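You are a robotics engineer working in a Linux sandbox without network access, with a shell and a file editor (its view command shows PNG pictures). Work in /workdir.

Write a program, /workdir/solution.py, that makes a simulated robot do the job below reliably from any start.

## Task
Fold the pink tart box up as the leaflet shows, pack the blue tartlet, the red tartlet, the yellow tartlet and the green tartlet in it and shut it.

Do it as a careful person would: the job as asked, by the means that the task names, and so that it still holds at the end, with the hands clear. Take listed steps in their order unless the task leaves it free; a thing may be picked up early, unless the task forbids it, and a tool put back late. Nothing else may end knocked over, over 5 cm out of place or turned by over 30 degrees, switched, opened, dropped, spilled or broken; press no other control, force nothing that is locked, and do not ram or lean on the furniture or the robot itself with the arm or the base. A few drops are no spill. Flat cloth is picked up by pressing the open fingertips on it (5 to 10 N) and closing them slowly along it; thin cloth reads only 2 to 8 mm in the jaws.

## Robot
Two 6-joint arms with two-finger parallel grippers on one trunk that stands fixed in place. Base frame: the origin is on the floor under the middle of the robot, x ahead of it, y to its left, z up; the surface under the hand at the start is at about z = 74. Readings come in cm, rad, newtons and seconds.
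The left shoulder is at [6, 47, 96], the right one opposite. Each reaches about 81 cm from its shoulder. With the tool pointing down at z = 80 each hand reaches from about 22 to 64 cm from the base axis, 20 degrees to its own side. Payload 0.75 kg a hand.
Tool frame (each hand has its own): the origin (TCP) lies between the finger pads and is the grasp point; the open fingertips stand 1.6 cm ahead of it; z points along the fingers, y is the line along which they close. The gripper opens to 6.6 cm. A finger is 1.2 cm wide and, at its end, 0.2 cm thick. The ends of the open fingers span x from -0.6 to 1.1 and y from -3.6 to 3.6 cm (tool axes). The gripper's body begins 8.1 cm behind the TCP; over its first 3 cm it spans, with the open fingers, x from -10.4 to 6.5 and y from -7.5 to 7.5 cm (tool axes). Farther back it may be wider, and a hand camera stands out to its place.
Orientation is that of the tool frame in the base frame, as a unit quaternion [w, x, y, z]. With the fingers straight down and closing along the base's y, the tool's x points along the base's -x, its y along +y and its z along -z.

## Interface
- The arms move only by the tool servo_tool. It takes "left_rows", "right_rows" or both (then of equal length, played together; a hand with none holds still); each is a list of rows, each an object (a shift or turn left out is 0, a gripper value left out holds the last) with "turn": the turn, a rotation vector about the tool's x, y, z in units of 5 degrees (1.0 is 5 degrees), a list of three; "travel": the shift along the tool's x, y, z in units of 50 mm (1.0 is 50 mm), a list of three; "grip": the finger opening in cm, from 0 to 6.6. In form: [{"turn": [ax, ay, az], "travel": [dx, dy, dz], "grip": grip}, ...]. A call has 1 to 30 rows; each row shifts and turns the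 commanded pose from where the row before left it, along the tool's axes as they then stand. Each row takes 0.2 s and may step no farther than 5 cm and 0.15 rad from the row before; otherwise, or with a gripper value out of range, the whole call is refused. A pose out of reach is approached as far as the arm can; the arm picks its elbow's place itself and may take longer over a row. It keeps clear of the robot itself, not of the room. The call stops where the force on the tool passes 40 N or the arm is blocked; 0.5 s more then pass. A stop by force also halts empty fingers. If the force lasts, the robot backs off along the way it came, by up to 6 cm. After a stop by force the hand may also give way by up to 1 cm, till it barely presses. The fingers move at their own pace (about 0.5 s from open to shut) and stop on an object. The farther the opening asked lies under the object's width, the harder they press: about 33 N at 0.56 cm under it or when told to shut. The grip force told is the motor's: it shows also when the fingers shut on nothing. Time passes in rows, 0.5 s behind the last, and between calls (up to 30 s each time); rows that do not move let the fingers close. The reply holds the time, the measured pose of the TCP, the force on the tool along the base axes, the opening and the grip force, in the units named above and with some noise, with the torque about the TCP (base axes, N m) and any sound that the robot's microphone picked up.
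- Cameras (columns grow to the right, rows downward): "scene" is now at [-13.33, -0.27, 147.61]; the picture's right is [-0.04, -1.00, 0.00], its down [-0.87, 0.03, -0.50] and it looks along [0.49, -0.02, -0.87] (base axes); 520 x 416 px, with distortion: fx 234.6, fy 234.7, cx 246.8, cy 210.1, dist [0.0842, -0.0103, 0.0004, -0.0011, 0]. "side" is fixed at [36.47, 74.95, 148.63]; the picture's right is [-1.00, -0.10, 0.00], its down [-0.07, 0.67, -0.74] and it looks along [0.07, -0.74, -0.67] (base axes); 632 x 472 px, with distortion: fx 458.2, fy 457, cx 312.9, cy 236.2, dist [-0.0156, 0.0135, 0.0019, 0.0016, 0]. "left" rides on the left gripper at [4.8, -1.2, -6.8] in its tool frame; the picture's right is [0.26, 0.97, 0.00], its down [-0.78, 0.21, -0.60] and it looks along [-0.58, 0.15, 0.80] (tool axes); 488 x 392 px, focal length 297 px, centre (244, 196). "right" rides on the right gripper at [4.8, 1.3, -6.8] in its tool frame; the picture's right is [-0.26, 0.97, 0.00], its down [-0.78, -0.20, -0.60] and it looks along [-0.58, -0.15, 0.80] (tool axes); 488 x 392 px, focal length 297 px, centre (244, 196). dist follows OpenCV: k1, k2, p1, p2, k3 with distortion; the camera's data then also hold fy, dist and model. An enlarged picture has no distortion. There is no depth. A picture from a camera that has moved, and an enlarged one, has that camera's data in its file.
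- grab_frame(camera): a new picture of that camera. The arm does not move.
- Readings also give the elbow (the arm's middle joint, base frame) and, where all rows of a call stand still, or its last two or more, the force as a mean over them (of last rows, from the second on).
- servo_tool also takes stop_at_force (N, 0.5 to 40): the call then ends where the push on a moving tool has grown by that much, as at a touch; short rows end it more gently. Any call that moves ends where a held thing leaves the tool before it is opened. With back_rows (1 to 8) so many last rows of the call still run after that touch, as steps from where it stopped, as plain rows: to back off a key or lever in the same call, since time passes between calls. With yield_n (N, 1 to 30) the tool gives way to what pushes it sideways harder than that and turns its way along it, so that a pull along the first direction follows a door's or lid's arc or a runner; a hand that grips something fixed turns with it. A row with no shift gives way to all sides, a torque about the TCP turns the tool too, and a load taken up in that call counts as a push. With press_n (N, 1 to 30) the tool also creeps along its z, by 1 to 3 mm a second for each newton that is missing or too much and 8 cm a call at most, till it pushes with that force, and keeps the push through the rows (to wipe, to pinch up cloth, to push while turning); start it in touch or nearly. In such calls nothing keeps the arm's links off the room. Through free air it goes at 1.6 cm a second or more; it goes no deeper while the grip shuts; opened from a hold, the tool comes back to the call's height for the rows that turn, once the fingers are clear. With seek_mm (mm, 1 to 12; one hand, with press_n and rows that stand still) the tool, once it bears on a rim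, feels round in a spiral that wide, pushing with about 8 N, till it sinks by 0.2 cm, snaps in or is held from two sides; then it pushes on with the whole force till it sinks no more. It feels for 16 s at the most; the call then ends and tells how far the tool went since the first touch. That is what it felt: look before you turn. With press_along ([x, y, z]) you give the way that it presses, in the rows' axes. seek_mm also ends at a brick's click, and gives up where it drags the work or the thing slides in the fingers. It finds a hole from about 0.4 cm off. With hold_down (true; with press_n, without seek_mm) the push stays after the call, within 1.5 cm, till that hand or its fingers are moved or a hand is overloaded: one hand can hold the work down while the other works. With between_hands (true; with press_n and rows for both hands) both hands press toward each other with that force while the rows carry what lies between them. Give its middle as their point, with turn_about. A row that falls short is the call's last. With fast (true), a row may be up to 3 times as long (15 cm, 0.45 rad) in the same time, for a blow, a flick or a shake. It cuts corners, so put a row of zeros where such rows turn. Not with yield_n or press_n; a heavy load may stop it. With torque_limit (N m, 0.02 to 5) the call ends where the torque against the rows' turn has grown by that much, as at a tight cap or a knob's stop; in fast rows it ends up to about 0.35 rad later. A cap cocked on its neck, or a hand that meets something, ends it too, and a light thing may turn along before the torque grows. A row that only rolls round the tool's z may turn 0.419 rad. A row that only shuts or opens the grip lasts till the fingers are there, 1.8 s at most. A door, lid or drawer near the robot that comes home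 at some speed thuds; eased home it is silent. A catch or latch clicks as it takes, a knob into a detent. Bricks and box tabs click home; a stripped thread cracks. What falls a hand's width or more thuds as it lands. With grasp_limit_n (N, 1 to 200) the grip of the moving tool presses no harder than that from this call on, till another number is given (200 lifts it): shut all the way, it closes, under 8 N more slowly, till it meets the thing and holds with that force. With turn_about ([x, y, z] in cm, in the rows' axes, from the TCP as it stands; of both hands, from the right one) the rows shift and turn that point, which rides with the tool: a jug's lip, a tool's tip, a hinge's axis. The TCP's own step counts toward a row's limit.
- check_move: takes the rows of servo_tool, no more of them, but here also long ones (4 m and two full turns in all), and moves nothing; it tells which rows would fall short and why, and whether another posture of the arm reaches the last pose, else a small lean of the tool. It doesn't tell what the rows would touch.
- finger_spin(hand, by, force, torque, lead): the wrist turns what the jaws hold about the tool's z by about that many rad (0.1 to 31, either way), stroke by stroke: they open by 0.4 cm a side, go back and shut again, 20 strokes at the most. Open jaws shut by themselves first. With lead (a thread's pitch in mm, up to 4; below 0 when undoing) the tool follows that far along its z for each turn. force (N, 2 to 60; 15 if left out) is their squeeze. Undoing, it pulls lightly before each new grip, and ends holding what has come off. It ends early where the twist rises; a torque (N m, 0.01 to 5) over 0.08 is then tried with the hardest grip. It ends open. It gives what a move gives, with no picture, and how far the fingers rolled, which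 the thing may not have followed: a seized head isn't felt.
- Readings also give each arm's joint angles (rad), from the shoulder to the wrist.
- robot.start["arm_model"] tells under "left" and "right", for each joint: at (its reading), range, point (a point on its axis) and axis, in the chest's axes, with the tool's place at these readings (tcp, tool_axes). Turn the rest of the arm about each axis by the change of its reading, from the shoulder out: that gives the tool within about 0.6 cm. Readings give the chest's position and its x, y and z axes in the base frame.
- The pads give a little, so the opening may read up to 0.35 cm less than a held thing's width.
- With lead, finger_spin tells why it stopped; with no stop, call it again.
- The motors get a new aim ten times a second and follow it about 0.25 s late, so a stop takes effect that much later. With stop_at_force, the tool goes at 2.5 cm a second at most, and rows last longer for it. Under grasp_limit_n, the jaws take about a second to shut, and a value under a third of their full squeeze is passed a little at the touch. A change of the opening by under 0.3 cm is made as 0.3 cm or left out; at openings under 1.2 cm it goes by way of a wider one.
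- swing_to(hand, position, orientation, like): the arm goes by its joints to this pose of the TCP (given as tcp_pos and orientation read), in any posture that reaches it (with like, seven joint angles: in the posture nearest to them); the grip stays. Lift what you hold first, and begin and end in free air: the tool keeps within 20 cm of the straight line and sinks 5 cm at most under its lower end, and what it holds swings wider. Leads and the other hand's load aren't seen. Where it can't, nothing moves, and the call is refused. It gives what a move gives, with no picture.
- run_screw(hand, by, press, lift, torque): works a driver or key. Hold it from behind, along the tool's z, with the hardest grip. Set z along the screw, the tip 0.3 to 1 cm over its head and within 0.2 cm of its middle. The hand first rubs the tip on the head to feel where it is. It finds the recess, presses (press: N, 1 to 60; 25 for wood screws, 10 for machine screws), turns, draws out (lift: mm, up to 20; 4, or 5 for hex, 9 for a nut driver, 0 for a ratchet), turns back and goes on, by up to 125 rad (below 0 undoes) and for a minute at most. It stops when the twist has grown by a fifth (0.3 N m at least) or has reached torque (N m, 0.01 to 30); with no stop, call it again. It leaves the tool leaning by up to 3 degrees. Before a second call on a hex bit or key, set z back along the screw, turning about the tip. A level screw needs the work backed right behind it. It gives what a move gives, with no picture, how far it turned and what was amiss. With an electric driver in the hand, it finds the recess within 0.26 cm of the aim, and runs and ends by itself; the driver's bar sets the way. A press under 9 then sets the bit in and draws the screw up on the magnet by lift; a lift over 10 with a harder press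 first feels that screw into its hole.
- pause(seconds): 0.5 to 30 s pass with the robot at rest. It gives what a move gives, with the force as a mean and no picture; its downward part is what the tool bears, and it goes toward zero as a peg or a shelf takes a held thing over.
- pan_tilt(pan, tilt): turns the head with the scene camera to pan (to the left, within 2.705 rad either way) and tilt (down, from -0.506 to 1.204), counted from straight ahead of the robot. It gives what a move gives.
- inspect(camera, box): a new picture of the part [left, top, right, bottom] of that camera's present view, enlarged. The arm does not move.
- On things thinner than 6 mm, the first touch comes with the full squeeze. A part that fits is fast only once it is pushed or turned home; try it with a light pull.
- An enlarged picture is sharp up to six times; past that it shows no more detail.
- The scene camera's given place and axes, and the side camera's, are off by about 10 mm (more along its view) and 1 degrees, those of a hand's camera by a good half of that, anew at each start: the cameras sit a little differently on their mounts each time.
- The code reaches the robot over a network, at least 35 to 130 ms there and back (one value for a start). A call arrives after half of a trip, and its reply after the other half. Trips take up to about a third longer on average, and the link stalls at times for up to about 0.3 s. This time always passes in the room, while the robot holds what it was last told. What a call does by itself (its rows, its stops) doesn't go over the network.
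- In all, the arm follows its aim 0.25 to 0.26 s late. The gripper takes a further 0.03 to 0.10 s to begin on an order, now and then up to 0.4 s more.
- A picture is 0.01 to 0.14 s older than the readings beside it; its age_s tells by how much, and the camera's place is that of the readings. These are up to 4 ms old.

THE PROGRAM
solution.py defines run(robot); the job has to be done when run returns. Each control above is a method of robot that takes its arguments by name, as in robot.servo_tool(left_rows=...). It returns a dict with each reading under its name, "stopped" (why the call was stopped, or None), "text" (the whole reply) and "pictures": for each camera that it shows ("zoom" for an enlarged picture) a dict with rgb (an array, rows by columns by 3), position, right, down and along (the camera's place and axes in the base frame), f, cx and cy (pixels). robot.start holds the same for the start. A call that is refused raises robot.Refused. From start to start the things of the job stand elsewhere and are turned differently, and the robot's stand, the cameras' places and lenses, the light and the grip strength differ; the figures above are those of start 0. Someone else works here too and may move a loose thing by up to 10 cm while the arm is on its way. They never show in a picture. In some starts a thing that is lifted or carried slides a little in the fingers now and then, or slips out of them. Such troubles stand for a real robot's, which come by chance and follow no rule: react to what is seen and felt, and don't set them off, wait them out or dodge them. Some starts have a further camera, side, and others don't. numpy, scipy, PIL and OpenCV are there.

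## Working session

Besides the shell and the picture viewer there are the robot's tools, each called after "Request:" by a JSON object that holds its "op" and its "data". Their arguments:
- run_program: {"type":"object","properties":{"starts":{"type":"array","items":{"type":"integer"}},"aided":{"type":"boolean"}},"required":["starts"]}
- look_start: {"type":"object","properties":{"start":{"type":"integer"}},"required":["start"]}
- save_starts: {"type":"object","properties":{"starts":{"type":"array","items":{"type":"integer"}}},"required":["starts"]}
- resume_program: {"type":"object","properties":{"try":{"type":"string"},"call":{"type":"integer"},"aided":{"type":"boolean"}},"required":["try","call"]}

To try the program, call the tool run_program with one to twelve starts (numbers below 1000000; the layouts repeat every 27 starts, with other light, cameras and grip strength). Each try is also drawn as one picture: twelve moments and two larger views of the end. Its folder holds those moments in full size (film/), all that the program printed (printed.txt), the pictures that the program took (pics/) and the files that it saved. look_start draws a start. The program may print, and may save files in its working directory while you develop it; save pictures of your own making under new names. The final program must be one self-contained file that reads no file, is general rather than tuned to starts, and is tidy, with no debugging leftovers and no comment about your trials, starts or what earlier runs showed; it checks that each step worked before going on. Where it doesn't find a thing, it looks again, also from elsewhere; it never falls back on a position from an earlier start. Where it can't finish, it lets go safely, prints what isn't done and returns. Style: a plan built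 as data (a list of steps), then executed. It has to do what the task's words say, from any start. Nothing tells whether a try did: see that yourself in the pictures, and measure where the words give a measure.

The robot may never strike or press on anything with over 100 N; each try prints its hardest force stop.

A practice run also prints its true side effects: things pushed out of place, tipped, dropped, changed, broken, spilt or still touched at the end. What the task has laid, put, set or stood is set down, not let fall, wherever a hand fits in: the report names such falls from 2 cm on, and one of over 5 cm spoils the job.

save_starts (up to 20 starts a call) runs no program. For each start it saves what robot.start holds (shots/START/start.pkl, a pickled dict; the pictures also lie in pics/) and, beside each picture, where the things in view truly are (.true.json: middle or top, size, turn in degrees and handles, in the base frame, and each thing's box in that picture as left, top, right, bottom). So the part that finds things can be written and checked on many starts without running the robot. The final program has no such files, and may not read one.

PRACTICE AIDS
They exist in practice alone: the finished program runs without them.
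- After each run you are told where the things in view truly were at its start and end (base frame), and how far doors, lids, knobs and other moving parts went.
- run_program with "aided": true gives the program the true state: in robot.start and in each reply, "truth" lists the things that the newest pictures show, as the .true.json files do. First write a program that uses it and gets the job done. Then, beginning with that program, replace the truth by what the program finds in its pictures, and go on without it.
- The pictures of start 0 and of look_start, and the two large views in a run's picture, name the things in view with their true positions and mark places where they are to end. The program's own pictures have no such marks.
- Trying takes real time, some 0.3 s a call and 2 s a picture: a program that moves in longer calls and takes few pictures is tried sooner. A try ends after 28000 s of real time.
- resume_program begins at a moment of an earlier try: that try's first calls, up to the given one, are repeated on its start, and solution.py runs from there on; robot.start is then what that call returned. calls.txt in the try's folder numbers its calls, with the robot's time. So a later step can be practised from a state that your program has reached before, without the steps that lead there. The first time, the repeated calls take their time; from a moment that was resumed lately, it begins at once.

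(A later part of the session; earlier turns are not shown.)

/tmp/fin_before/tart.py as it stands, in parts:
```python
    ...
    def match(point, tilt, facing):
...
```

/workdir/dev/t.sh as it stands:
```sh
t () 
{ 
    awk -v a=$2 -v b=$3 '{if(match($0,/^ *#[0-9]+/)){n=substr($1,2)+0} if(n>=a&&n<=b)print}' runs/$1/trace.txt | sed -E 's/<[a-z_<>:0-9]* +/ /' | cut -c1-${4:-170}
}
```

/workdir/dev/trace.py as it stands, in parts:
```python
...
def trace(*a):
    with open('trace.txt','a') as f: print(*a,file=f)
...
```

```bash
cd /workdir; mkdir -p keep/fin061; cp fin/*.py keep/fin061/; grep -E "FAILED|again|x[234] |REFUSED|no room|stopped|posture|Traceback|Error|heard: [^c]" runs/061_*/log.txt | sed 's/runs.061_start//; s/.log.txt//' | cut -c1-230; tail -qn1 runs/061_*/log.txt | cut -c1-120
```

```text
298:   again frw=90 wt=83 iw=94 fs=91 ns=90 ffe=94 fbe=95 nfe=94 nbe=93 fw=100 nw=84
298:14 #354 t900 ease the near wing x2 nw=105(103) 39.4,-2.2,360 
299:   again frw=91 wt=86 iw=95 fs=90 ns=99 ffe=91 fbe=93 nfe=95 nbe=89 fw=99 nw=12
299:14 #388 t834 ease the near wing x2 nw=99(98) 40.0,-2.2,363 
302:   #459 servo_tool ['stopped in row 4 (left hand): the held thing left the tool; the commanded pose is now the measured one']
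302:   FAILED the red tartlet has slipped from the fingers @ carry_tartlet:1674<pack:1774<actio
302:   again frw=91 wt=85 iw=95 flap=60 fs=92 ns=101 ffe=94 fbe=91 nfe=95 nbe=92 fw=99 nw=96
302:   posture red 0.86 [44.52 37.47 74.9 ] 0 0 1s {'name': 'red tartlet', 'centre': [44.0, 37.8, 75.4], 'size': [5.4, 5.4, 2.9], 'yaw': 56.0, 'tilt': 0, 'foot_top_z': [74.0, 76.9]}
302:17 #443 t892 ck the red tartlet x2 39.0,3.6,178 
303:   FAILED the green tartlet is no longer where it was @ sight_tartlet:1623<w_sight:1989<ta
303:   again 
303:2 #30 t132 ets out of the way x2 41.7,7.9,31 
303:   FAILED a panel's edge could not be lifted @ pry:1146<crease:1185<action:2034<c
303:   again frw=90 wt=83 iw=94 fs=91 ns=91 ffe=93 fbe=94 nfe=95 nbe=92 fw=39
303:   again frw=90 wt=83 iw=94 fs=91 ns=96 ffe=93 fbe=94 nfe=95 nbe=92 fw=42
303:13 #367 t922 rease the far wing x3 fw=99(99) 40.0,-1.4,2 
305:   #264 servo_tool ['stopped in row 10 (right hand): the held thing left the tool; the commanded pose is now the measured one']
317:   #431 servo_tool ['stopped in row 12 (left hand): the force on the tool passed its limit at 46 N (the readings are from after the stop); the commanded pose is now the measured one']
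317:   FAILED a move was cut short: stopped in row 12 (left hand): the force on the tool passed its limit at 46 N (the readings are from after the stop); the commanded pose is now the measured one @ pry:1134<crease:1185<action:203
317:   again frw=91 wt=83 iw=94 fs=91 ns=92 ffe=92 fbe=94 nfe=92 nbe=92 fw=97 nw=-1
317:14 #424 t932 ease the near wing x2 nw=97(95) 38.9,-1.9,360 
320:   #404 servo_tool ['stopped in row 12 (left hand): the force on the tool passed its limit at 40 N (the readings are from after the stop); the commanded pose is now the measured one']
320:   FAILED a move was cut short: stopped in row 12 (left hand): the force on the tool passed its limit at 40 N (the readings are from after the stop); the commanded pose is now the measured one @ pry:1134<crease:1185<action:203
320:   again frw=90 wt=82 iw=94 fs=91 ns=91 ffe=93 fbe=94 nfe=93 nbe=93 fw=99 nw=-1
320:   #457 servo_tool ['stopped in row 12 (left hand): the force on the tool passed its limit at 42 N (the readings are from after the stop); the commanded pose is now the measured one']
320:   FAILED a move was cut short: stopped in row 12 (left hand): the force on the tool passed its limit at 42 N (the readings are from after the stop); the commanded pose is now the measured one @ pry:1134<crease:1185<action:203
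320:   again frw=90 wt=81 iw=95 fs=91 ns=92 ffe=93 fbe=94 nfe=93 nbe=93 fw=99 nw=-2
320:14 #397 t945 ease the near wing x3 nw=96(95) 39.7,-2.1,1 
320:   again frw=91 wt=77 iw=97 bw=88 lid=92 flap=64 fs=94 ns=89 ffe=93 fbe=93 nfe=93 nbe=93 fw=98 nw=91
320:20 #646 t1404 l and shut the lid x2 bw=87(88) lid=92(94) flap=100(85) fw=98(97) nw=90(90) 39.8,-5.0,3 
20 #596 t1276 l and shut the lid  bw=88(88) lid=94(94) flap=100(86) fw=99(98) nw=105(89) 39.6,-4.1,361 
20 #594 t1188 l and shut the lid  bw=87(88) lid=95(94) flap=88(86) fw=97(98) nw=92(90) 40.1,-3.3,363 
20 #537 t1167 l and shut the lid  bw=88(88) lid=93(94) flap=88(85) fw=98(98) nw=92(91) 39.6,-4.2,-2 
20 #563 t1104 l and shut the lid  bw=88(88) lid=94(94) flap=88(86) fw=98(97) nw=90(89) 39.2,4.2,179 
20 #643 t1355 l and shut the lid  bw=88(88) lid=94(94) flap=88(86) fw=99(98) nw=91(90) 39.1,-3.2,-1 
20 #559 t1138 l and shut the lid  bw=87(88) lid=94(94) flap=80(86) fw=99(98) nw=93(91) 39.6,3.9,177 
20 #515 t1101 l and shut the lid  bw=88(88) lid=94(94) flap=88(86) fw=100(98) nw=90(89) 40.4,-3.5,4 
20 #541 t1183 l and shut the lid  bw=89(88) lid=94(94) flap=88(86) fw=97(96) nw=89(88) 39.2,-3.9,-2 
20 #633 t1381 l and shut the lid  bw=88(88) lid=92(94) flap=88(86) fw=99(98) nw=89(88) 39.6,-3.4,361 
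20 #604 t1257 l and shut the lid  bw=88(88) lid=94(93) flap=88(86) fw=98(97) nw=91(90) 39.5,-4.0,3 
20 #642 t1318 l and shut the lid  bw=88(88) lid=94(94) flap=88(86) fw=96(95) nw=90(88) 38.0,-3.8,361 
20 #646 t1404 l and shut the lid x2 bw=87(88) lid=92(94) flap=100(85) fw=98(97) nw=90(90) 39.8,-5.0,3 
```

```bash
cd /workdir; . dev/t.sh; t 061_start317 426 434 150; echo; t 061_start320 398 406 150; echo ...; t 061_start320 452 459 150;  echo ...; t 061_start320 490 516 150; python3 dev/prystat.py 061 | tail -40
```

```text
#426 travel:959 L -9.8,23.6,10.7 e0.0,0.5,0.1 g6.23 P0 F5 | flap=0 
#427 hover:986 L -9.8,23.3,1.7 e0.1,0.1,0.4 g6.23 P0 F4 | iw=95 
#428 settle:729 L -9.8,23.3,1.3 e0.1,0.2,-0.1 g6.23 P0 F4 |  
#429 settle:729 L -10.1,23.2,1.1 e-0.2,0.1,-0.2 g6.23 P0 F5 |  
#430 settle:729 L -9.4,23.1,1.8 e0.5,-0.0,0.4 g6.23 P0 F4 |  
   #431 servo_tool ['stopped in row 12 (left hand): the force on the tool passed its limit at 46 N (the readings are from after the stop); the command
   FAILED a move was cut short: stopped in row 12 (left hand): the force on the tool passed its limit at 46 N (the readings are from after the stop); 
#431 pry:1134 L -9.6,23.3,0.3 e0.0,0.0,0.0 g6.29 P0 F13 |  
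#432 open_by:974 L -9.5,23.3,0.3 e0.1,-0.0,0.0 g6.61 P0 F5 R -2.6,16.0,1.2 e-0.1,0.0,0.2 g1.45 P0 F2 | box=39.1,-1.6,3 
#433 ease_off:977 L -9.2,23.0,1.3 e0.0,-0.0,0.1 g6.58 P0 F4 R -2.5,16.5,2.6 e-0.2,-0.0,-0.1 g1.48 P0 F14 | box=39.1,-1.7,3 
#434 open_by:974 L -9.1,22.9,1.3 e0.1,-0.1,0.2 g6.58 P0 F4 R -2.5,16.4,2.7 e-0.3,-0.0,-0.0 g6.58 P0 F11 |  

#398 look 40.0,-2.0,5.6 v127/1 err -0.39,0.33,0.6   0.2s
   choose (32, (0, 30, 90), array([-7.7 , 23.5 ,  0.14])) [ 0.8  3.8  5.8  9.6  0.5  1.7  2.4 24.9]
#399 travel:959 L -9.7,23.3,10.8 e0.1,0.2,0.2 g6.10 P0 F7 |  
#400 hover:986 L -9.8,23.1,1.6 e0.1,-0.0,0.2 g6.10 P0 F6 | box=40.4,-2.3,4 
#401 settle:729 L -9.8,23.1,1.3 e0.1,-0.0,-0.0 g6.10 P0 F6 |  
#402 settle:729 L -9.7,22.8,1.9 e0.2,-0.3,0.5 g6.10 P0 F4 |  
#403 settle:729 L -9.9,23.0,1.4 e-0.0,-0.1,0.0 g6.10 P0 F2 |  
   #404 servo_tool ['stopped in row 12 (left hand): the force on the tool passed its limit at 40 N (the readings are from after the stop); the command
   FAILED a move was cut short: stopped in row 12 (left hand): the force on the tool passed its limit at 40 N (the readings are from after the stop); 
#404 pry:1134 L -10.0,23.2,0.4 e0.0,0.0,0.0 g6.20 P0 F6 | box=40.4,-2.2,5 
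#405 open_by:974 L -9.9,23.1,0.4 e0.2,-0.0,0.0 g6.50 P0 F14 R -2.1,16.0,0.9 e0.2,0.0,0.2 g1.50 P0 F1 | box=40.4,-2.1,5 
#406 ease_off:977 L -9.6,22.9,1.0 e0.1,0.1,-0.2 g6.45 P0 F6 R -2.0,16.2,2.0 e0.1,-0.2,-0.3 g1.50 P0 F4 |  
...
#452 travel:959 L -9.8,23.2,10.6 e0.1,0.1,0.0 g6.15 P0 F4 |  
#453 hover:986 L -9.9,22.9,1.5 e0.0,-0.2,0.1 g6.15 P0 F6 |  
#454 settle:729 L -9.8,23.1,1.3 e0.1,-0.1,-0.1 g6.15 P0 F1 |  
#455 settle:729 L -9.6,22.8,1.6 e0.2,-0.3,0.3 g6.15 P0 F9 |  
#456 settle:729 L -10.0,23.1,1.4 e-0.1,0.0,0.0 g6.15 P0 F5 |  
   #457 servo_tool ['stopped in row 12 (left hand): the force on the tool passed its limit at 42 N (the readings are from after the stop); the command
   FAILED a move was cut short: stopped in row 12 (left hand): the force on the tool passed its limit at 42 N (the readings are from after the stop); 
#457 pry:1134 L -9.8,23.1,0.4 e0.0,0.0,0.0 g6.28 P0 F9 |  
#458 open_by:974 L -9.8,23.1,0.4 e0.1,-0.0,0.0 g6.47 P0 F2 R -2.0,15.4,0.9 e0.3,-0.2,0.2 g1.43 P0 F4 | box=40.5,-2.0,3 
#459 ease_off:977 L -9.4,22.8,1.4 e0.1,0.0,0.2 g6.47 P0 F6 R -2.0,15.7,2.3 e0.1,-0.4,-0.1 g1.45 P0 F5 |  
...
#490 insist:1009 L -1.5,23.3,1.5 e0.1,0.2,-0.0 g5.50 P0 F8 | nw=160 
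#491 insist:1005 |  
#492 crease:1194 L -6.2,23.2,4.8 e0.2,0.1,0.1 g5.53 P0 F9 | nw=95 
#493 rise:944 L -6.5,23.5,12.5 e-0.1,0.4,-0.2 g5.53 P0 F5 | box=40.1,-2.5,0 
#494 look 39.7,-2.1,1.1 v113/1 err -0.43,0.40,1.1 nw=96  1.1s
14 #397 t945 ease the near wing x3 nw=96(95) 39.7,-2.1,1 
#496 look 39.7,-2.1,1.1 v111/1 err -0.44,0.41,1.1   0.2s
   choose (32, (10, 0, 0), array([ 3.  , 29.16,  0.14])) [ 3.   2.3 13.5 14.6  1.9  2.1 27.7 14. ]
#497 travel:959 L 2.6,31.8,10.2 e-0.0,0.5,-0.2 g6.33 P0 F9 |  
#498 hover:986 L 2.8,31.5,1.3 e0.2,0.2,0.1 g6.33 P0 F4 |  
#499 settle:729 L 2.7,31.4,1.1 e0.1,0.1,-0.1 g6.33 P0 F4 |  
#500 pry:1134 L 2.7,31.3,0.2 e0.1,0.7,-0.0 g6.38 P10 F24 |  
#501 pry:1137 L 2.8,31.1,0.4 e0.1,0.5,-0.0 g5.35 P10 F20 | flap=4 
#502 pry:1137 L 2.7,31.0,0.7 e0.1,0.5,-0.1 g5.33 P10 F20 | flap=12 
#503 pry:1137 L 2.8,30.6,1.6 e0.1,0.5,-0.2 g5.15 P10 F24 | flap=36 
#504 pry:1138 |  
#505 pry:1140 L 3.0,31.1,2.0 e0.3,0.2,0.1 g6.22 P1 F9 | flap=16 
#506 pry:1141 L 2.8,31.5,0.3 e0.2,0.2,0.1 g6.25 P0 F10 |  
#507 look 39.6,-2.1,1.0 v118/1 err -0.48,0.37,1.0   0.2s
#508 crease:1188 L 2.8,31.1,0.4 e0.2,0.9,0.1 g5.40 P0 F14 |  
#509 crease:1191 L 2.4,25.8,3.6 e-0.2,0.0,-0.1 g5.50 P2 F11 | flap=98 box=40.0,-2.5,0 
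#510 insist:1005 | flap=99 
#511 insist:1005 | flap=100 
#512 insist:1009 L 2.5,25.7,3.6 e-0.1,-0.1,-0.1 g5.50 P2 F8 |  
#513 insist:1005 | flap=101 
#514 insist:1009 L 2.5,25.6,3.5 e-0.1,-0.2,-0.1 g5.50 P1 F7 |  
#515 insist:1005 |  
#516 insist:1009 L 2.5,25.9,3.5 e-0.1,0.1,-0.1 g5.50 P1 F10 | flap=96 
fs 12 / 12 ok widths 5.39 6.01 angles 30 34 [('(32,(0,-12,-90),([8.16,-3.5,0.14])', 8), ('(32,(0,-20,-90),([8.16,-3.5,0.14])', 3), ('(32,(0,-30,-90),([8.16,-5.,0.14])', 1)]
ns 12 / 12 ok widths 5.47 6.2 angles 31 36 [('(32,(0,-12,-90),([-8.16,-3.5,0.14])', 12)]
iw 12 / 12 ok widths 5.77 6.16 angles 32 35 [('(0,0,0', 12)]
fw 14 / 20 ok widths 3.46 5.59 angles 32 71 [('(32,(0,30,90),([7.7,23.5,0.14])', 14)]
 X  061_start298 319 (32,(0,30,90), 0.1,0.1,-0.0 6.49/0 5.79/4 5.58/12 3.54/5 -0.5,1.2,-0.7
 X  061_start303 385 (32,(0,30,90), 0.2,0.2,-0.1 6.47/0 6.12/5 6.09/13 3.33/7 -0.4,0.9,-0.8
 X  061_start305 306 (32,(0,30,90), 0.3,0.2,0.1 6.32/0 6.24/5 6.19/13 3.49/3 -0.4,0.9,-0.6
 X  061_start307 350 (32,(0,30,90), 0.3,0.2,0.0 6.36/1 6.03/5 5.77/13 3.26/3 -0.5,1.1,-0.7
 X  061_start307 362 (32,(0,30,90), 0.3,0.1,-0.0 6.41/3 6.08/8 5.82/17 3.61/11 -0.5,1.5,-0.5
 X  061_start310 340 (32,(0,30,90), 0.2,0.1,0.2 6.50/0 6.42/4 6.34/14 3.26/5 -0.6,0.9,-0.5
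nw 13 / 16 ok widths 5.01 5.72 angles 34 51 [('(32,(0,30,90),([-7.7,23.5,0.14])', 8), ('(32,(0,25,90),([-7.7,23.5,0.14])', 3), ('(32,(0,25,90),([-7.7,25.,0.14])', 2)]
 X  061_start298 361 (32,(0,30,90), -0.4,0.1,-0.1 6.36/1 5.98/4 4.63/0 3.43/0 0.0,0.3,-0.7
 X  061_start307 446 (32,(0,25,90), -0.3,-0.0,0.0 6.49/0 6.14/4 4.24/1 3.38/1 0.0,0.3,-0.6
 X  061_start317 455 (32,(0,30,90), -0.8,0.0,-0.1 6.61/0 5.80/4 5.77/12 3.48/3 -0.0,0.2,-0.7
flap 12 / 13 ok widths 5.15 5.75 angles 36 40 [('(32,(10,0,0),([3.,29.16,0.14])', 10), ('(32,(0,0,0),([3.,29.16,0.14])', 2)]
 X  061_start300 376 (32,(10,0,0),( 0.2,0.7,0.2 6.46/0 5.90/3 5.86/12 3.49/2 0.2,-0.4,-0.5
fs ok 12 [ 0.28 -0.25  0.01  6.6  13.08] | [ 0.47 -0.74 -0.09  5.86 20.17] | [ 0.45 -0.93 -0.13  5.73 20.  ] | [ 0.37 -1.38 -0.25  5.64 16.42] sd [0.12 0.16]
ns ok 12 [-0.62  0.04 -0.03  6.56 20.58] | [-0.43  0.01 -0.05  6.08 18.  ] | [-0.47  0.03 -0.09  5.98 19.  ] | [-0.42  0.09 -0.14  5.83 24.42] sd [0.13 0.13]
iw ok 12 [ 0.04 -0.68  0.02  6.55 23.67] | [ 0.03 -0.52 -0.02  6.12 21.67] | [ 0.04 -0.51 -0.02  6.05 21.92] | [ 0.07 -0.44 -0.1   5.96 27.  ] sd [0.11 0.08]
fw ok 14 [ 0.24  0.12  0.03  6.37 13.21] | [ 0.42  0.55 -0.03  5.77 15.36] | [ 0.42  0.71 -0.08  5.61 15.71] | [ 0.51  1.47 -0.21  4.71 15.07] sd [0.14 0.38]
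fw bad 6 [ 0.23  0.15  0.03  6.42 13.17] | [ 0.37  0.6  -0.03  6.11 13.67] | [ 0.33  0.78 -0.07  5.96 14.  ] | [-0.48  1.08 -0.63  3.42  5.67] sd [0.07 0.22]
nw ok 13 [-0.59  0.05 -0.03  6.37 25.69] | [-0.44  0.08 -0.1   5.89 18.62] | [-0.45  0.09 -0.15  5.83 18.62] | [-0.4   0.1  -0.2   5.53 21.92] sd [0.11 0.15]
nw bad 3 [-0.5   0.03 -0.07  6.49 25.  ] | [-0.37  0.07 -0.17  5.97 16.67] | [-0.03  0.13 -0.23  4.88 11.67] | [ 0.    0.27 -0.67  3.43  9.67] sd [0.   0.05]
flap ok 12 [ 0.1   0.54  0.07  6.39 21.67] | [ 0.12  0.36 -0.01  5.81 19.92] | [ 0.14  0.35 -0.03  5.77 20.83] | [ 0.13  0.28 -0.1   5.51 25.17] sd [0.11 0.09]
flap bad 1 [ 0.2   0.7   0.2   6.46 23.  ] | [ 0.2  0.4  0.   5.9 22. ] | [ 0.2   0.4   0.1   5.86 21.  ] | [ 0.2  -0.4  -0.5   3.49 11.  ] sd [0. 0.]
```

```bash
cd /workdir; . dev/t.sh; t 061_start320 684 735 170
```

```text
#684 lay_lid:1440 L -0.7,5.1,6.1 e-0.7,-0.7,-0.0 g5.95 P5 F13 R -0.9,-6.2,6.3 e-0.9,0.7,0.1 g4.95 P2 F7 | flap=128 lid=73 box=39.6,-4.1,2 blu=42.8,-5.7,75.7 red=36.3,-5.9
#685 lay_lid:1441 L -0.7,5.4,5.4 e-0.7,-0.3,-0.5 g5.72 P5 F10 R -0.2,-12.1,7.8 e-0.2,0.2,0.0 g4.95 P0 F9 | bw=87 lid=88 nbe=90 fbe=90 flap=91 iw=87 box=39.7,-4.1,2 blu=42
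#686 lay_lid:1444 L -0.6,5.5,5.3 e-0.6,-0.3,-0.0 g5.70 P9 F19 | bw=90 lid=93 flap=87 red=36.4,-5.9,75.7 
#687 lay_lid:1445 | lid=92 flap=88 box=39.8,-4.1,2 blu=43.0,-5.7,75.7 yel=42.8,0.7,75.7 gre=36.5,0.0,75.7 
#688 lay_lid:1446 L -0.4,5.8,5.3 e-0.4,-0.1,-0.1 g6.33 P0 F11 | bw=89 wt=92 nbe=91 lid=94 flap=86 box=39.9,-4.2,2 blu=43.0,-5.8,75.7 red=36.5,-6.0,75.7 yel=42.9,0.6,75.7 
#689 rise:944 L 0.1,6.1,21.9 e0.1,0.1,-0.5 g6.33 P0 F5 R 0.1,-12.6,23.3 e0.1,-0.4,0.1 g4.95 P0 F4 | bw=88 nbe=90 fw=97 flap=85 
#690 travel:959 R -8.4,-38.7,22.5 e0.0,-0.4,0.1 g4.95 P0 F6 |  
#691 travel:959 L -5.6,45.3,22.6 e0.1,0.2,0.1 g6.33 P0 F8 |  
#692 lay_lid:1448 |  
#693 look 39.5,-3.9,2.7 v141/2 err -0.39,0.34,0.7 bw=88 lid=94 WRONG wt=78(92) iw=97(87) 3.1s
#694 look 39.5,-3.9,2.7 v140/6 err -0.38,0.31,0.7 flap=62 WRONG wt=78(92) iw=97(87) flap=62(85) 1.2s
#695 look 39.6,-3.9,2.7 v142/6 err -0.35,0.31,0.7 flap=62 WRONG wt=78(92) iw=97(87) flap=62(85) 1.4s
#696 look 39.5,-3.9,2.6 v145/5 err -0.37,0.31,0.6 bw=88 lid=92 WRONG wt=78(92) iw=97(87) flap=64(85) 3.1s
#697 look 39.5,-3.9,2.6 v144/5 err -0.38,0.30,0.6 flap=65 WRONG wt=77(92) iw=97(87) flap=65(85) 0.9s
#698 look 39.5,-3.9,2.6 v148/4 err -0.36,0.29,0.6 flap=64 WRONG wt=77(92) iw=97(87) flap=64(85) 1.2s
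   again frw=91 wt=77 iw=97 bw=88 lid=92 flap=64 fs=94 ns=89 ffe=93 fbe=93 nfe=93 nbe=93 fw=98 nw=91
#699 look 39.5,-3.9,2.6 v145/6 err -0.38,0.31,0.6  WRONG wt=77(92) iw=97(87) flap=65(85) 0.3s
#700 travel:959 R 0.0,-6.3,11.1 e0.0,-0.1,-0.0 g4.95 P0 F7 |  
#701 hover:986 R -0.1,-6.3,9.0 e-0.1,-0.0,-0.1 g4.95 P0 F6 |  
#702 look 39.5,-3.9,2.7 v135/5 err -0.37,0.31,0.7  WRONG wt=77(92) iw=97(87) flap=64(85) 0.2s
#703 steady:1375 R 0.1,-6.2,7.2 e0.1,0.1,0.1 g4.95 P0 F5 |  
#704 settle:729 R 0.0,-6.2,7.0 e0.0,-0.0,-0.1 g4.95 P0 F8 |  
#705 plant:991 R 0.2,-6.2,6.1 e0.2,0.1,-0.0 g5.00 P13 F27 | wt=94 iw=86 
#706 look 39.6,-3.9,2.7 v136/5 err -0.34,0.33,0.7  WRONG wt=77(94) iw=97(86) flap=65(85) fs=94(90) 0.2s
   choose None [ 1.5  2.6  8.5 16.9  7.1  2.4 22.4 20.6]
#707 travel:959 L -0.1,14.1,20.0 e-0.1,0.1,0.1 g0.00 P0 F8 |  
#708 hover:986 L -0.2,13.8,8.9 e-0.2,-0.1,0.1 g0.00 P0 F4 | blu=43.1,-5.8,75.7 
#709 stand_lid:1413 L -0.2,5.8,8.8 e-0.2,-0.1,0.1 g0.00 P0 F8 |  
#710 stand_lid:1415 L -0.0,1.9,5.9 e-0.0,-0.2,0.3 g0.00 P2 F12 | flap=84 yel=42.9,0.7,75.7 
#711 stand_lid:1416 | flap=85 bw=89 blu=43.1,-5.7,75.7 red=36.6,-6.0,75.7 yel=43.0,0.7,75.7 gre=36.7,0.0,75.7 
#712 stand_lid:1417 L 0.0,1.8,5.9 e0.0,-0.3,0.3 g0.00 P2 F7 | box=40.0,-4.2,2 red=36.6,-5.9,75.7 
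#713 stand_lid:1418 L -0.2,6.1,5.4 e-0.2,-0.3,0.1 g6.60 P2 F9 | wt=95 bw=88 flap=84 lid=95 box=40.0,-3.9,2 blu=43.1,-5.6,75.7 red=36.6,-5.8,75.7 yel=43.0,0.8,75.7 gre=36.
#714 stand_lid:1419 L -0.7,6.1,6.3 e-0.7,-0.1,-0.7 g6.30 P2 F10 | flap=87 bw=90 lid=92 
#715 stand_lid:1420 |  
#717 look 39.6,-3.6,2.7 v121/2 err -0.39,0.27,0.7 lid=90 flap=67 WRONG wt=77(95) iw=97(86) flap=67(87) 2.5s
#718 lay_lid:1436 L -0.5,6.2,6.8 e-0.5,-0.3,-0.4 g6.28 P2 F3 |  
#719 lay_lid:1438 R -0.2,-8.5,12.9 e-0.2,-0.2,-0.2 g4.95 P0 F3 | bw=88 wt=94 box=39.9,-4.0,2 blu=43.1,-5.7,75.7 red=36.6,-5.9,75.7 yel=43.0,0.7,75.7 gre=36.7,0.1,75.7 
#720 lay_lid:1439 L -1.2,5.3,6.9 e-1.2,-0.9,-0.1 g6.28 P4 F4 R -0.8,-5.6,10.0 e-0.8,0.6,0.0 g4.95 P2 F6 | flap=88 box=39.9,-4.9,2 blu=43.1,-6.5,75.7 red=36.6,-6.7,75.7 ye
#721 lay_lid:1440 L -1.2,4.9,5.7 e-1.2,-0.8,-0.4 g5.97 P5 F10 R -0.9,-5.9,6.5 e-0.9,1.0,0.3 g4.95 P2 F8 | flap=87 lid=93 box=39.9,-5.0,2 blu=43.1,-6.6,75.7 red=36.6,-6.8,
#722 lay_lid:1441 L -0.5,5.7,5.0 e-0.5,0.1,-0.9 g5.67 P5 F10 R -0.2,-12.2,7.8 e-0.2,0.1,0.0 g4.95 P0 F9 | flap=86 box=39.9,-5.1,3 blu=43.1,-6.7,75.7 red=36.6,-7.0,75.7 ye
#723 lay_lid:1444 L -0.5,5.6,5.4 e-0.5,-0.1,0.0 g5.70 P9 F20 | bw=90 lid=92 flap=88 
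#724 lay_lid:1445 | wt=93 box=40.0,-5.2,2 blu=43.2,-6.8,75.7 red=36.7,-7.0,75.7 yel=43.0,-0.3,75.7 gre=36.7,-1.0,75.7 
#725 lay_lid:1446 L -0.3,5.9,5.4 e-0.3,-0.0,0.0 g6.30 P0 F8 | bw=89 lid=93 flap=87 box=40.1,-5.3,2 red=36.7,-7.1,75.7 yel=43.0,-0.4,75.7 gre=36.8,-1.0,75.7 
#726 rise:944 L 0.1,6.1,21.9 e0.1,0.2,-0.5 g6.30 P0 F4 R -0.1,-12.7,23.2 e-0.1,-0.4,-0.0 g4.95 P0 F5 | lid=94 bw=88 flap=85 
#727 travel:959 R -9.2,-38.0,22.5 e-0.0,-0.3,0.1 g4.95 P0 F6 |  
#728 travel:959 L -5.1,45.8,22.6 e0.1,0.1,0.2 g6.30 P0 F7 |  
#729 lay_lid:1448 |  
#730 look 39.8,-5.0,3.3 v142/3 err -0.34,0.31,1.3 bw=87 lid=92 WRONG wt=76(93) iw=97(86) 4.8s
#731 look 39.8,-5.0,3.3 v141/2 err -0.32,0.31,1.3 flap=100 WRONG wt=76(93) iw=97(86) flap=100(85) 1.3s
20 #646 t1404 l and shut the lid x2 bw=87(88) lid=92(94) flap=100(85) fw=98(97) nw=90(90) 39.8,-5.0,3 
```

```bash
cd /workdir; . dev/t.sh; t 061_start303 372 470 140 | grep -v -E "insist|settle"
```

```text
#375 look 39.7,-4.1,1.1 v144/5 err -0.04,-0.16,0.1   0.2s
#376 plant:991 R -2.5,15.8,0.5 e-0.2,0.1,-0.0 g0.00 P14 F18 | box=39.7,-3.8,1 
#377 look 39.7,-4.0,1.0 v130/3 err -0.01,-0.18,0.0   0.2s
#378 slide:1074 R -2.4,17.7,0.5 e-0.3,0.0,-0.0 g0.00 P14 F19 | box=39.7,-1.9,0 
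#379 look 39.6,-2.1,0.4 v133/1 err -0.06,-0.18,0.4   0.2s
   choose (32, (0, 30, 90), array([ 7.7 , 23.5 ,  0.14])) [ 0.8  2.6  5.6  9.5  3.6  1.7 24.5  5.2]
#380 travel:959 L 9.8,23.3,10.7 e-0.1,0.1,0.1 g6.40 P0 F9 |  
#381 hover:986 L 10.4,22.9,2.0 e0.6,-0.2,0.7 g6.40 P0 F4 |  
#385 pry:1134 L 9.3,23.3,0.2 e0.2,0.2,-0.1 g6.47 P15 F12 | box=39.7,-1.9,1 
#386 pry:1137 L 9.5,23.3,0.4 e0.3,0.6,-0.2 g6.12 P15 F15 | fw=5 
#387 pry:1137 L 9.4,23.3,0.8 e0.3,0.7,-0.2 g6.09 P15 F14 | fw=13 
#388 pry:1137 L 8.2,23.1,1.2 e-0.4,0.9,-0.8 g3.33 P15 F4 | fw=7 
#389 pry:1138 |  
#390 pry:1140 L 8.8,22.7,2.0 e-0.6,-0.4,-0.0 g6.37 P1 F14 |  
#391 pry:1141 L 9.5,23.0,0.3 e-0.4,-0.1,-0.2 g6.37 P0 F10 |  
#392 rise:944 L 9.8,23.4,12.3 e-0.1,0.3,-0.2 g6.37 P0 F4 | fw=10 
#393 look 39.7,-2.1,0.6 v126/7 err -0.02,-0.16,-0.4  WRONG fw=0(10) 0.2s
#394 travel:959 L 9.8,23.3,10.4 e-0.1,0.2,-0.2 g6.37 P0 F8 |  
#395 hover:986 L 9.8,23.2,1.5 e-0.0,0.1,0.1 g6.37 P0 F4 |  
#399 pry:1134 L 9.3,23.0,0.2 e0.2,-0.2,-0.1 g6.44 P15 F15 | box=39.8,-1.8,1 
#400 pry:1137 L 9.4,23.0,0.4 e0.3,0.3,-0.1 g5.88 P15 F18 | fw=15 
#401 pry:1137 L 9.4,23.0,0.8 e0.3,0.5,-0.2 g5.84 P15 F16 | fw=23 box=39.9,-1.8,1 
#402 pry:1137 L 9.1,23.4,1.8 e0.5,1.2,-0.2 g4.58 P15 F15 | fw=46 box=40.1,-1.7,3 
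#403 pry:1138 | fw=52 
#404 pry:1140 L 9.0,22.6,2.0 e-0.4,-0.5,-0.0 g6.40 P1 F10 | fw=27 
#405 pry:1141 L 9.7,23.0,0.3 e-0.2,-0.1,-0.1 g6.40 P0 F10 |  
#406 rise:944 L 9.9,23.2,12.6 e-0.0,0.1,0.2 g6.40 P0 F5 |  
#407 look 40.0,-1.9,2.7 v121/9 err -0.05,-0.18,-0.3  WRONG fw=0(27) 0.2s
#408 travel:959 L 9.8,22.9,11.0 e-0.1,-0.2,0.4 g6.40 P0 F4 |  
#409 hover:986 L 9.9,22.9,1.5 e0.0,-0.2,0.2 g6.40 P0 F4 |  
#412 pry:1134 L 9.1,23.1,0.2 e-0.0,0.0,-0.2 g6.40 P15 F11 |  
#413 pry:1137 L 9.1,23.1,0.4 e0.0,0.4,-0.2 g5.46 P15 F13 | fw=31 
#414 pry:1137 L 9.1,23.1,0.7 e0.1,0.5,-0.2 g5.11 P15 F15 | fw=41 
#415 pry:1137 L 8.8,23.1,1.8 e0.3,0.8,-0.2 g3.46 P15 F12 | fw=71 
#416 pry:1138 | fw=72 
#417 pry:1140 L 8.9,22.8,2.0 e-0.4,-0.3,-0.0 g6.33 P1 F11 | fw=40 
#418 pry:1141 L 9.7,23.0,0.3 e-0.2,-0.1,-0.1 g6.33 P0 F9 |  
#419 rise:944 L 9.8,23.1,12.4 e-0.1,-0.0,-0.1 g6.33 P0 F5 |  
#420 look 40.1,-1.9,2.8 v119/10 err -0.03,-0.18,-0.2  WRONG fw=0(40) 0.1s
   FAILED a panel's edge could not be lifted @ pry:1146<crease:1185<action:2034<c
#421 open_by:974 L 9.8,23.1,12.5 e-0.1,-0.0,0.1 g6.33 P0 F5 R -1.9,15.8,0.7 e0.1,0.1,0.2 g1.50 P0 F14 | nw=1 box=40.0,-1.2,3 
#422 ease_off:977 L 10.0,23.2,13.7 e-0.1,0.2,-0.0 g6.33 P0 F5 R -1.9,16.2,2.0 e-0.1,0.1,-0.3 g1.50 P0 F3 |  
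#423 open_by:974 L 10.1,23.2,13.8 e-0.0,0.1,0.1 g6.33 P0 F5 R -1.8,16.4,2.5 e0.0,0.3,0.3 g6.61 P0 F17 |  
#424 rise:944 R -1.9,16.3,12.5 e-0.0,0.2,-0.3 g6.61 P0 F4 |  
#425 travel:959 L -5.5,44.2,23.0 e0.2,0.2,0.5 g6.33 P0 F6 |  
#426 travel:959 R -9.5,-39.2,23.1 e0.3,0.2,0.6 g6.61 P0 F6 |  
#427 look 40.0,-1.4,2.4 v225/0 err -0.00,-0.21,-0.6 fw=45 WRONG fw=45(40) nfe=95(90) 0.7s
#428 look 40.0,-1.4,2.5 v225/0 err 0.04,-0.20,-0.5 fw=35 WRONG fw=35(40) nfe=95(90) 0.8s
#429 look 40.0,-1.4,2.5 v224/1 err 0.02,-0.20,-0.5  WRONG nfe=95(90) 0.2s
#430 look 40.0,-1.4,2.4 v226/1 err 0.01,-0.20,-0.6  WRONG nfe=95(90) 0.2s
   choose (-30, -25, 45) [ 1.7  1.3 12.9 16.1 14.7  1.1  7.3 20.9]
#431 travel:959 R -2.4,15.8,10.5 e-0.1,0.0,-0.3 g0.00 P0 F11 |  
#432 hover:986 R -2.4,15.9,2.0 e-0.1,0.1,0.5 g0.00 P0 F5 |  
#435 look 40.0,-1.4,2.4 v141/6 err -0.02,-0.21,-0.6   0.2s
#436 plant:991 R -2.5,15.7,0.6 e-0.2,-0.1,0.0 g0.00 P14 F19 | box=40.0,-1.2,2 
#437 look 40.0,-1.4,2.3 v133/1 err -0.01,-0.18,0.3   0.2s
   again frw=90 wt=83 iw=94 fs=91 ns=91 ffe=93 fbe=94 nfe=95 nbe=92 fw=39
   choose (32, (0, 30, 90), array([ 7.7 , 23.5 ,  0.14])) [ 0.8  2.7  5.   9.5  4.2  1.7 23.3  5.6]
#438 travel:959 L 8.6,23.0,10.5 e-0.2,-0.1,-0.1 g5.46 P0 F7 |  
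#439 hover:986 L 9.6,22.9,1.5 e0.7,-0.2,1.0 g5.56 P0 F7 | fw=16 
#440 crease:1191 L 1.2,22.8,1.3 e-0.4,-0.3,-0.2 g5.46 P3 F4 | fw=40 
#449 crease:1194 L 6.4,23.1,4.7 e0.0,0.0,-0.1 g5.46 P0 F8 |  
#450 rise:944 L 6.6,23.2,12.9 e0.1,0.1,0.2 g5.46 P0 F4 |  
#451 look 40.0,-1.4,2.4 v132/2 err 0.02,-0.20,0.4 fw=38  0.9s
#452 travel:959 L -5.6,43.5,23.0 e0.3,0.1,0.6 g5.46 P0 F7 | fw=39 
#453 look 40.0,-1.4,2.4 v130/1 err 0.01,-0.23,0.4 fw=39  0.8s
#454 look 40.0,-1.4,2.4 v132/0 err -0.00,-0.24,0.4 fw=43  0.8s
#455 look 40.0,-1.4,2.4 v131/0 err 0.01,-0.22,0.4 fw=42 WRONG ns=95(90) 0.9s
#456 look 40.0,-1.4,2.3 v131/2 err 0.00,-0.21,0.3  WRONG ns=96(90) 0.2s
   again frw=90 wt=83 iw=94 fs=91 ns=96 ffe=93 fbe=94 nfe=95 nbe=92 fw=42
   choose (32, (0, 30, 90), array([ 7.7 , 23.5 ,  0.14])) [ 0.8  2.7  5.   9.5  4.2  1.7 23.3  5.6]
#457 travel:959 L 8.7,23.3,10.5 e-0.2,0.2,-0.1 g5.46 P0 F7 |  
#458 hover:986 L 9.6,22.8,1.5 e0.7,-0.3,1.0 g5.60 P0 F7 | fw=19 
#459 crease:1191 L 1.2,22.6,1.6 e-0.3,-0.5,0.1 g5.42 P3 F6 | fw=162 
#468 crease:1194 L 6.2,23.1,4.7 e-0.2,0.0,0.0 g5.46 P0 F8 | fw=99 
#469 rise:944 L 6.2,23.3,12.9 e-0.3,0.2,0.2 g5.46 P0 F4 |  
#470 look 40.0,-1.4,2.4 v127/0 err -0.01,-0.23,0.4 fw=99 WRONG ns=97(90) 0.8s
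13 #367 t922 rease the far wing x3 fw=99(99) 40.0,-1.4,2 
```

```bash
cd /workdir; . dev/t.sh; t 061_start299 392 420 140 | grep -v -E "settle"; t 061_start298 376 400 140 | grep -v settle
```

```text
#394 pry:1134 L -9.7,23.3,0.3 e-0.6,0.2,-0.0 g6.36 P10 F12 |  
#395 pry:1137 L -9.6,23.4,0.5 e-0.5,0.3,-0.1 g6.01 P10 F18 | nw=4 
#396 pry:1137 L -9.6,23.4,0.8 e-0.5,0.3,-0.1 g5.96 P10 F16 | nw=13 
#397 pry:1137 L -9.1,23.4,1.8 e-0.4,0.3,-0.2 g5.68 P10 F17 | nw=39 
#398 pry:1138 |  
#399 pry:1140 L -8.9,22.9,2.8 e0.4,-0.2,0.8 g6.16 P1 F7 | nw=18 box=39.9,-2.7,3 
#400 pry:1141 L -9.3,22.9,1.5 e0.5,-0.2,1.0 g6.17 P0 F7 | nw=10 
#401 look 40.1,-2.1,363.4 v91/0 err 0.17,0.61,0.4  WRONG ns=95(89) 0.2s
#402 crease:1188 L -9.0,23.2,0.8 e-0.2,0.1,0.3 g5.57 P0 F7 | nw=4 
#403 crease:1191 L -1.4,23.7,1.3 e0.1,0.6,-0.2 g5.56 P3 F5 | nw=13 
#404 insist:1005 |  
#405 insist:1009 L -1.4,23.7,1.4 e0.2,0.6,-0.2 g5.56 P0 F3 |  
#406 insist:1005 |  
#407 insist:1009 L -1.6,23.4,1.4 e-0.0,0.3,-0.1 g5.56 P3 F2 |  
#408 insist:1005 | iw=99 
#409 insist:1009 L -1.7,23.2,1.4 e-0.1,0.1,-0.1 g5.56 P4 F4 |  
#410 insist:1005 |  
#411 crease:1194 L -6.0,23.1,5.8 e0.4,-0.0,1.1 g5.56 P0 F8 |  
#412 rise:944 L -6.6,23.2,13.5 e-0.1,0.1,0.8 g5.56 P0 F6 |  
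#413 look 40.1,-2.1,363.5 v112/0 err 0.18,0.57,0.5 nw=12 WRONG ns=96(89) 0.8s
#414 travel:959 L -5.5,44.2,23.2 e-0.3,-0.1,0.7 g5.56 P0 F6 |  
#415 look 40.1,-2.2,363.5 v135/0 err 0.16,0.54,0.5 nw=12 WRONG ns=97(89) 0.8s
#416 look 40.1,-2.2,363.4 v135/1 err 0.16,0.55,0.4 nw=12 WRONG ns=98(89) 0.7s
#417 look 40.1,-2.2,363.5 v132/1 err 0.16,0.53,0.5 nw=12 WRONG ns=98(89) 0.8s
#418 look 40.1,-2.2,363.4 v132/1 err 0.15,0.54,0.4  WRONG ns=99(89) 0.2s
   again frw=91 wt=86 iw=95 fs=90 ns=99 ffe=91 fbe=93 nfe=95 nbe=89 fw=99 nw=12
   choose (32, (0, 25, 90), array([-7.7 , 25.  ,  0.14])) [ 0.8  3.7  7.5  8.4  0.8  1.9  4.4 27.9]
#419 travel:959 L -9.8,24.6,10.6 e0.1,-0.0,0.0 g6.16 P0 F3 |  
#420 hover:986 L -9.8,24.8,1.4 e0.1,0.2,0.1 g6.16 P0 F3 |  
#376 pry:1137 L -9.5,23.2,0.3 e-0.4,0.1,-0.2 g5.67 P10 F20 | nw=4 box=40.0,-1.8,4 
#377 pry:1137 L -9.5,23.2,0.7 e-0.4,0.1,-0.2 g5.66 P10 F19 | nw=12 
#378 pry:1137 L -9.3,23.2,1.6 e-0.7,0.1,-0.4 g5.01 P10 F23 | nw=34 
#379 pry:1138 |  
#380 pry:1140 L -9.1,23.0,2.0 e0.3,-0.1,0.0 g6.34 P1 F7 | nw=15 box=40.0,-1.9,4 
#381 pry:1141 L -9.7,23.2,0.4 e0.2,0.1,-0.1 g6.36 P0 F8 |  
#382 look 40.0,-2.4,363.8 v87/1 err 0.04,-0.53,-0.2  WRONG iw=94(88) 0.2s
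#383 crease:1188 L -9.3,23.1,0.4 e-0.5,-0.0,-0.1 g5.62 P0 F12 | nw=14 box=39.9,-2.0,3 
#384 crease:1191 L -1.5,23.1,1.5 e0.1,0.0,-0.0 g5.60 P3 F13 | nw=137 box=38.6,-2.8,-5 
#385 insist:1005 | nw=141 
#386 insist:1009 L -1.4,23.1,1.4 e0.2,0.0,-0.2 g5.59 P1 F10 |  
#387 insist:1005 | nw=142 
#388 insist:1009 L -1.4,23.1,1.4 e0.2,-0.0,-0.2 g5.59 P1 F8 |  
#389 insist:1005 |  
#390 insist:1009 L -1.5,23.0,1.4 e0.1,-0.1,-0.2 g5.58 P3 F5 | nw=140 
#391 insist:1005 |  
#392 insist:1009 L -1.7,22.9,1.5 e-0.1,-0.2,-0.1 g5.59 P4 F4 | nw=135 
#393 crease:1194 L -6.4,23.2,4.7 e0.0,0.1,-0.1 g5.56 P0 F7 | nw=84 
#394 rise:944 L -6.5,23.2,12.5 e-0.1,0.1,-0.2 g5.56 P0 F5 |  
#396 look 38.6,-3.3,355.0 v135/2 err -0.01,-0.53,-0.0 nw=84 WRONG iw=94(88) 1.1s
#397 travel:959 L -10.8,44.2,22.3 e-0.6,-0.2,-0.1 g5.56 P0 F6 |  
#398 look 38.6,-3.3,355.1 v151/4 err -0.01,-0.54,0.1 nw=84 WRONG iw=94(88) 0.7s
#399 look 38.6,-3.3,355.0 v150/4 err -0.01,-0.55,0.0 nw=84 WRONG iw=94(88) 0.8s
#400 look 38.6,-3.3,355.1 v149/3 err 0.00,-0.55,0.1 nw=84 WRONG iw=94(88) 0.7s
```

```bash
cd /workdir; python3 - <<'EOF'
import re,glob,numpy as np
seqs=[]
for f in sorted(glob.glob('runs/0[56][581]_*/trace.txt')):
    prev=None; cur=None
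    for l in open(f):
        m=re.match(r'#\d+ (\w+):\d+\S*\s+([LR]) (\S+) e(\S+) g\S+ P(\d+)',l)
        if not m: continue
        e=np.linalg.norm([float(x) for x in m[4].split(',')])
        if m[1]=='settle':
            if cur is None: cur=[prev]
            cur.append(e)
        else:
            if cur: seqs.append(cur)
            cur=None
        prev=e
print(len(seqs),[sum(len(s)==k for s in seqs) for k in(2,3,4)])
fin=np.array([s[-1] for s in seqs]); print('final',np.percentile(fin,[50,75,90,95,99]).round(2))
for k in (0,1,2):
    P=np.array([(s[k],s[k+1]) for s in seqs if len(s)>k+1])
    print('iteration',k)
    for lo,hi in((0,.15),(.15,.2),(.2,.25),(.25,.35),(.35,.5),(.5,9)):
        Q=P[(P[:,0]>=lo)&(P[:,0]<hi),1]
        if len(Q): print('  before %.2f-%.2f n=%d after'%(lo,hi,len(Q)),np.percentile(Q,[50,75,90,97]).round(2))
for th in ((.12,.12,.12),(.12,.2,.2),(.15,.2,.25),(.2,.25,.3),(.25,.25,.25)):
    out=[]
    for s in seqs:
        k=0
        while k<len(s)-1 and s[k]>th[k]: k+=1
        out.append(s[k])
    print(th,np.percentile(out,[50,75,90,95,99]).round(2),np.mean(np.array(out)>.35).round(3))
EOF
```

```text
1385 [189, 183, 1013]
final [0.17 0.28 0.45 0.58 0.91]
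iteration 0
  before 0.00-0.15 n=87 after [0.22 0.32 0.41 0.52]
  before 0.15-0.20 n=57 after [0.17 0.33 0.43 0.58]
  before 0.20-0.25 n=263 after [0.22 0.3  0.42 0.58]
  before 0.25-0.35 n=265 after [0.24 0.35 0.49 0.63]
  before 0.35-0.50 n=334 after [0.28 0.42 0.55 0.77]
  before 0.50-9.00 n=379 after [0.36 0.59 0.91 1.18]
iteration 1
  before 0.00-0.15 n=156 after [0.22 0.37 0.62 1.  ]
  before 0.15-0.20 n=70 after [0.21 0.31 0.52 0.8 ]
  before 0.20-0.25 n=301 after [0.24 0.37 0.59 0.86]
  before 0.25-0.35 n=218 after [0.24 0.37 0.56 0.76]
  before 0.35-0.50 n=226 after [0.24 0.4  0.6  0.79]
  before 0.50-9.00 n=225 after [0.41 0.55 0.71 0.93]
iteration 2
  before 0.00-0.15 n=144 after [0.22 0.32 0.51 0.85]
  before 0.15-0.20 n=62 after [0.2  0.33 0.54 0.66]
  before 0.20-0.25 n=237 after [0.22 0.33 0.51 0.73]
  before 0.25-0.35 n=157 after [0.22 0.3  0.51 0.81]
  before 0.35-0.50 n=185 after [0.22 0.36 0.51 0.71]
  before 0.50-9.00 n=228 after [0.24 0.35 0.51 0.74]
(0.12, 0.12, 0.12) [0.14 0.28 0.44 0.57 0.91] 0.16
(0.12, 0.2, 0.2) [0.14 0.22 0.37 0.51 0.79] 0.108
(0.15, 0.2, 0.25) [0.14 0.22 0.32 0.44 0.73] 0.081
(0.2, 0.25, 0.3) [0.17 0.22 0.3  0.37 0.73] 0.067
(0.25, 0.25, 0.25) [0.2  0.24 0.28 0.37 0.73] 0.065
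```

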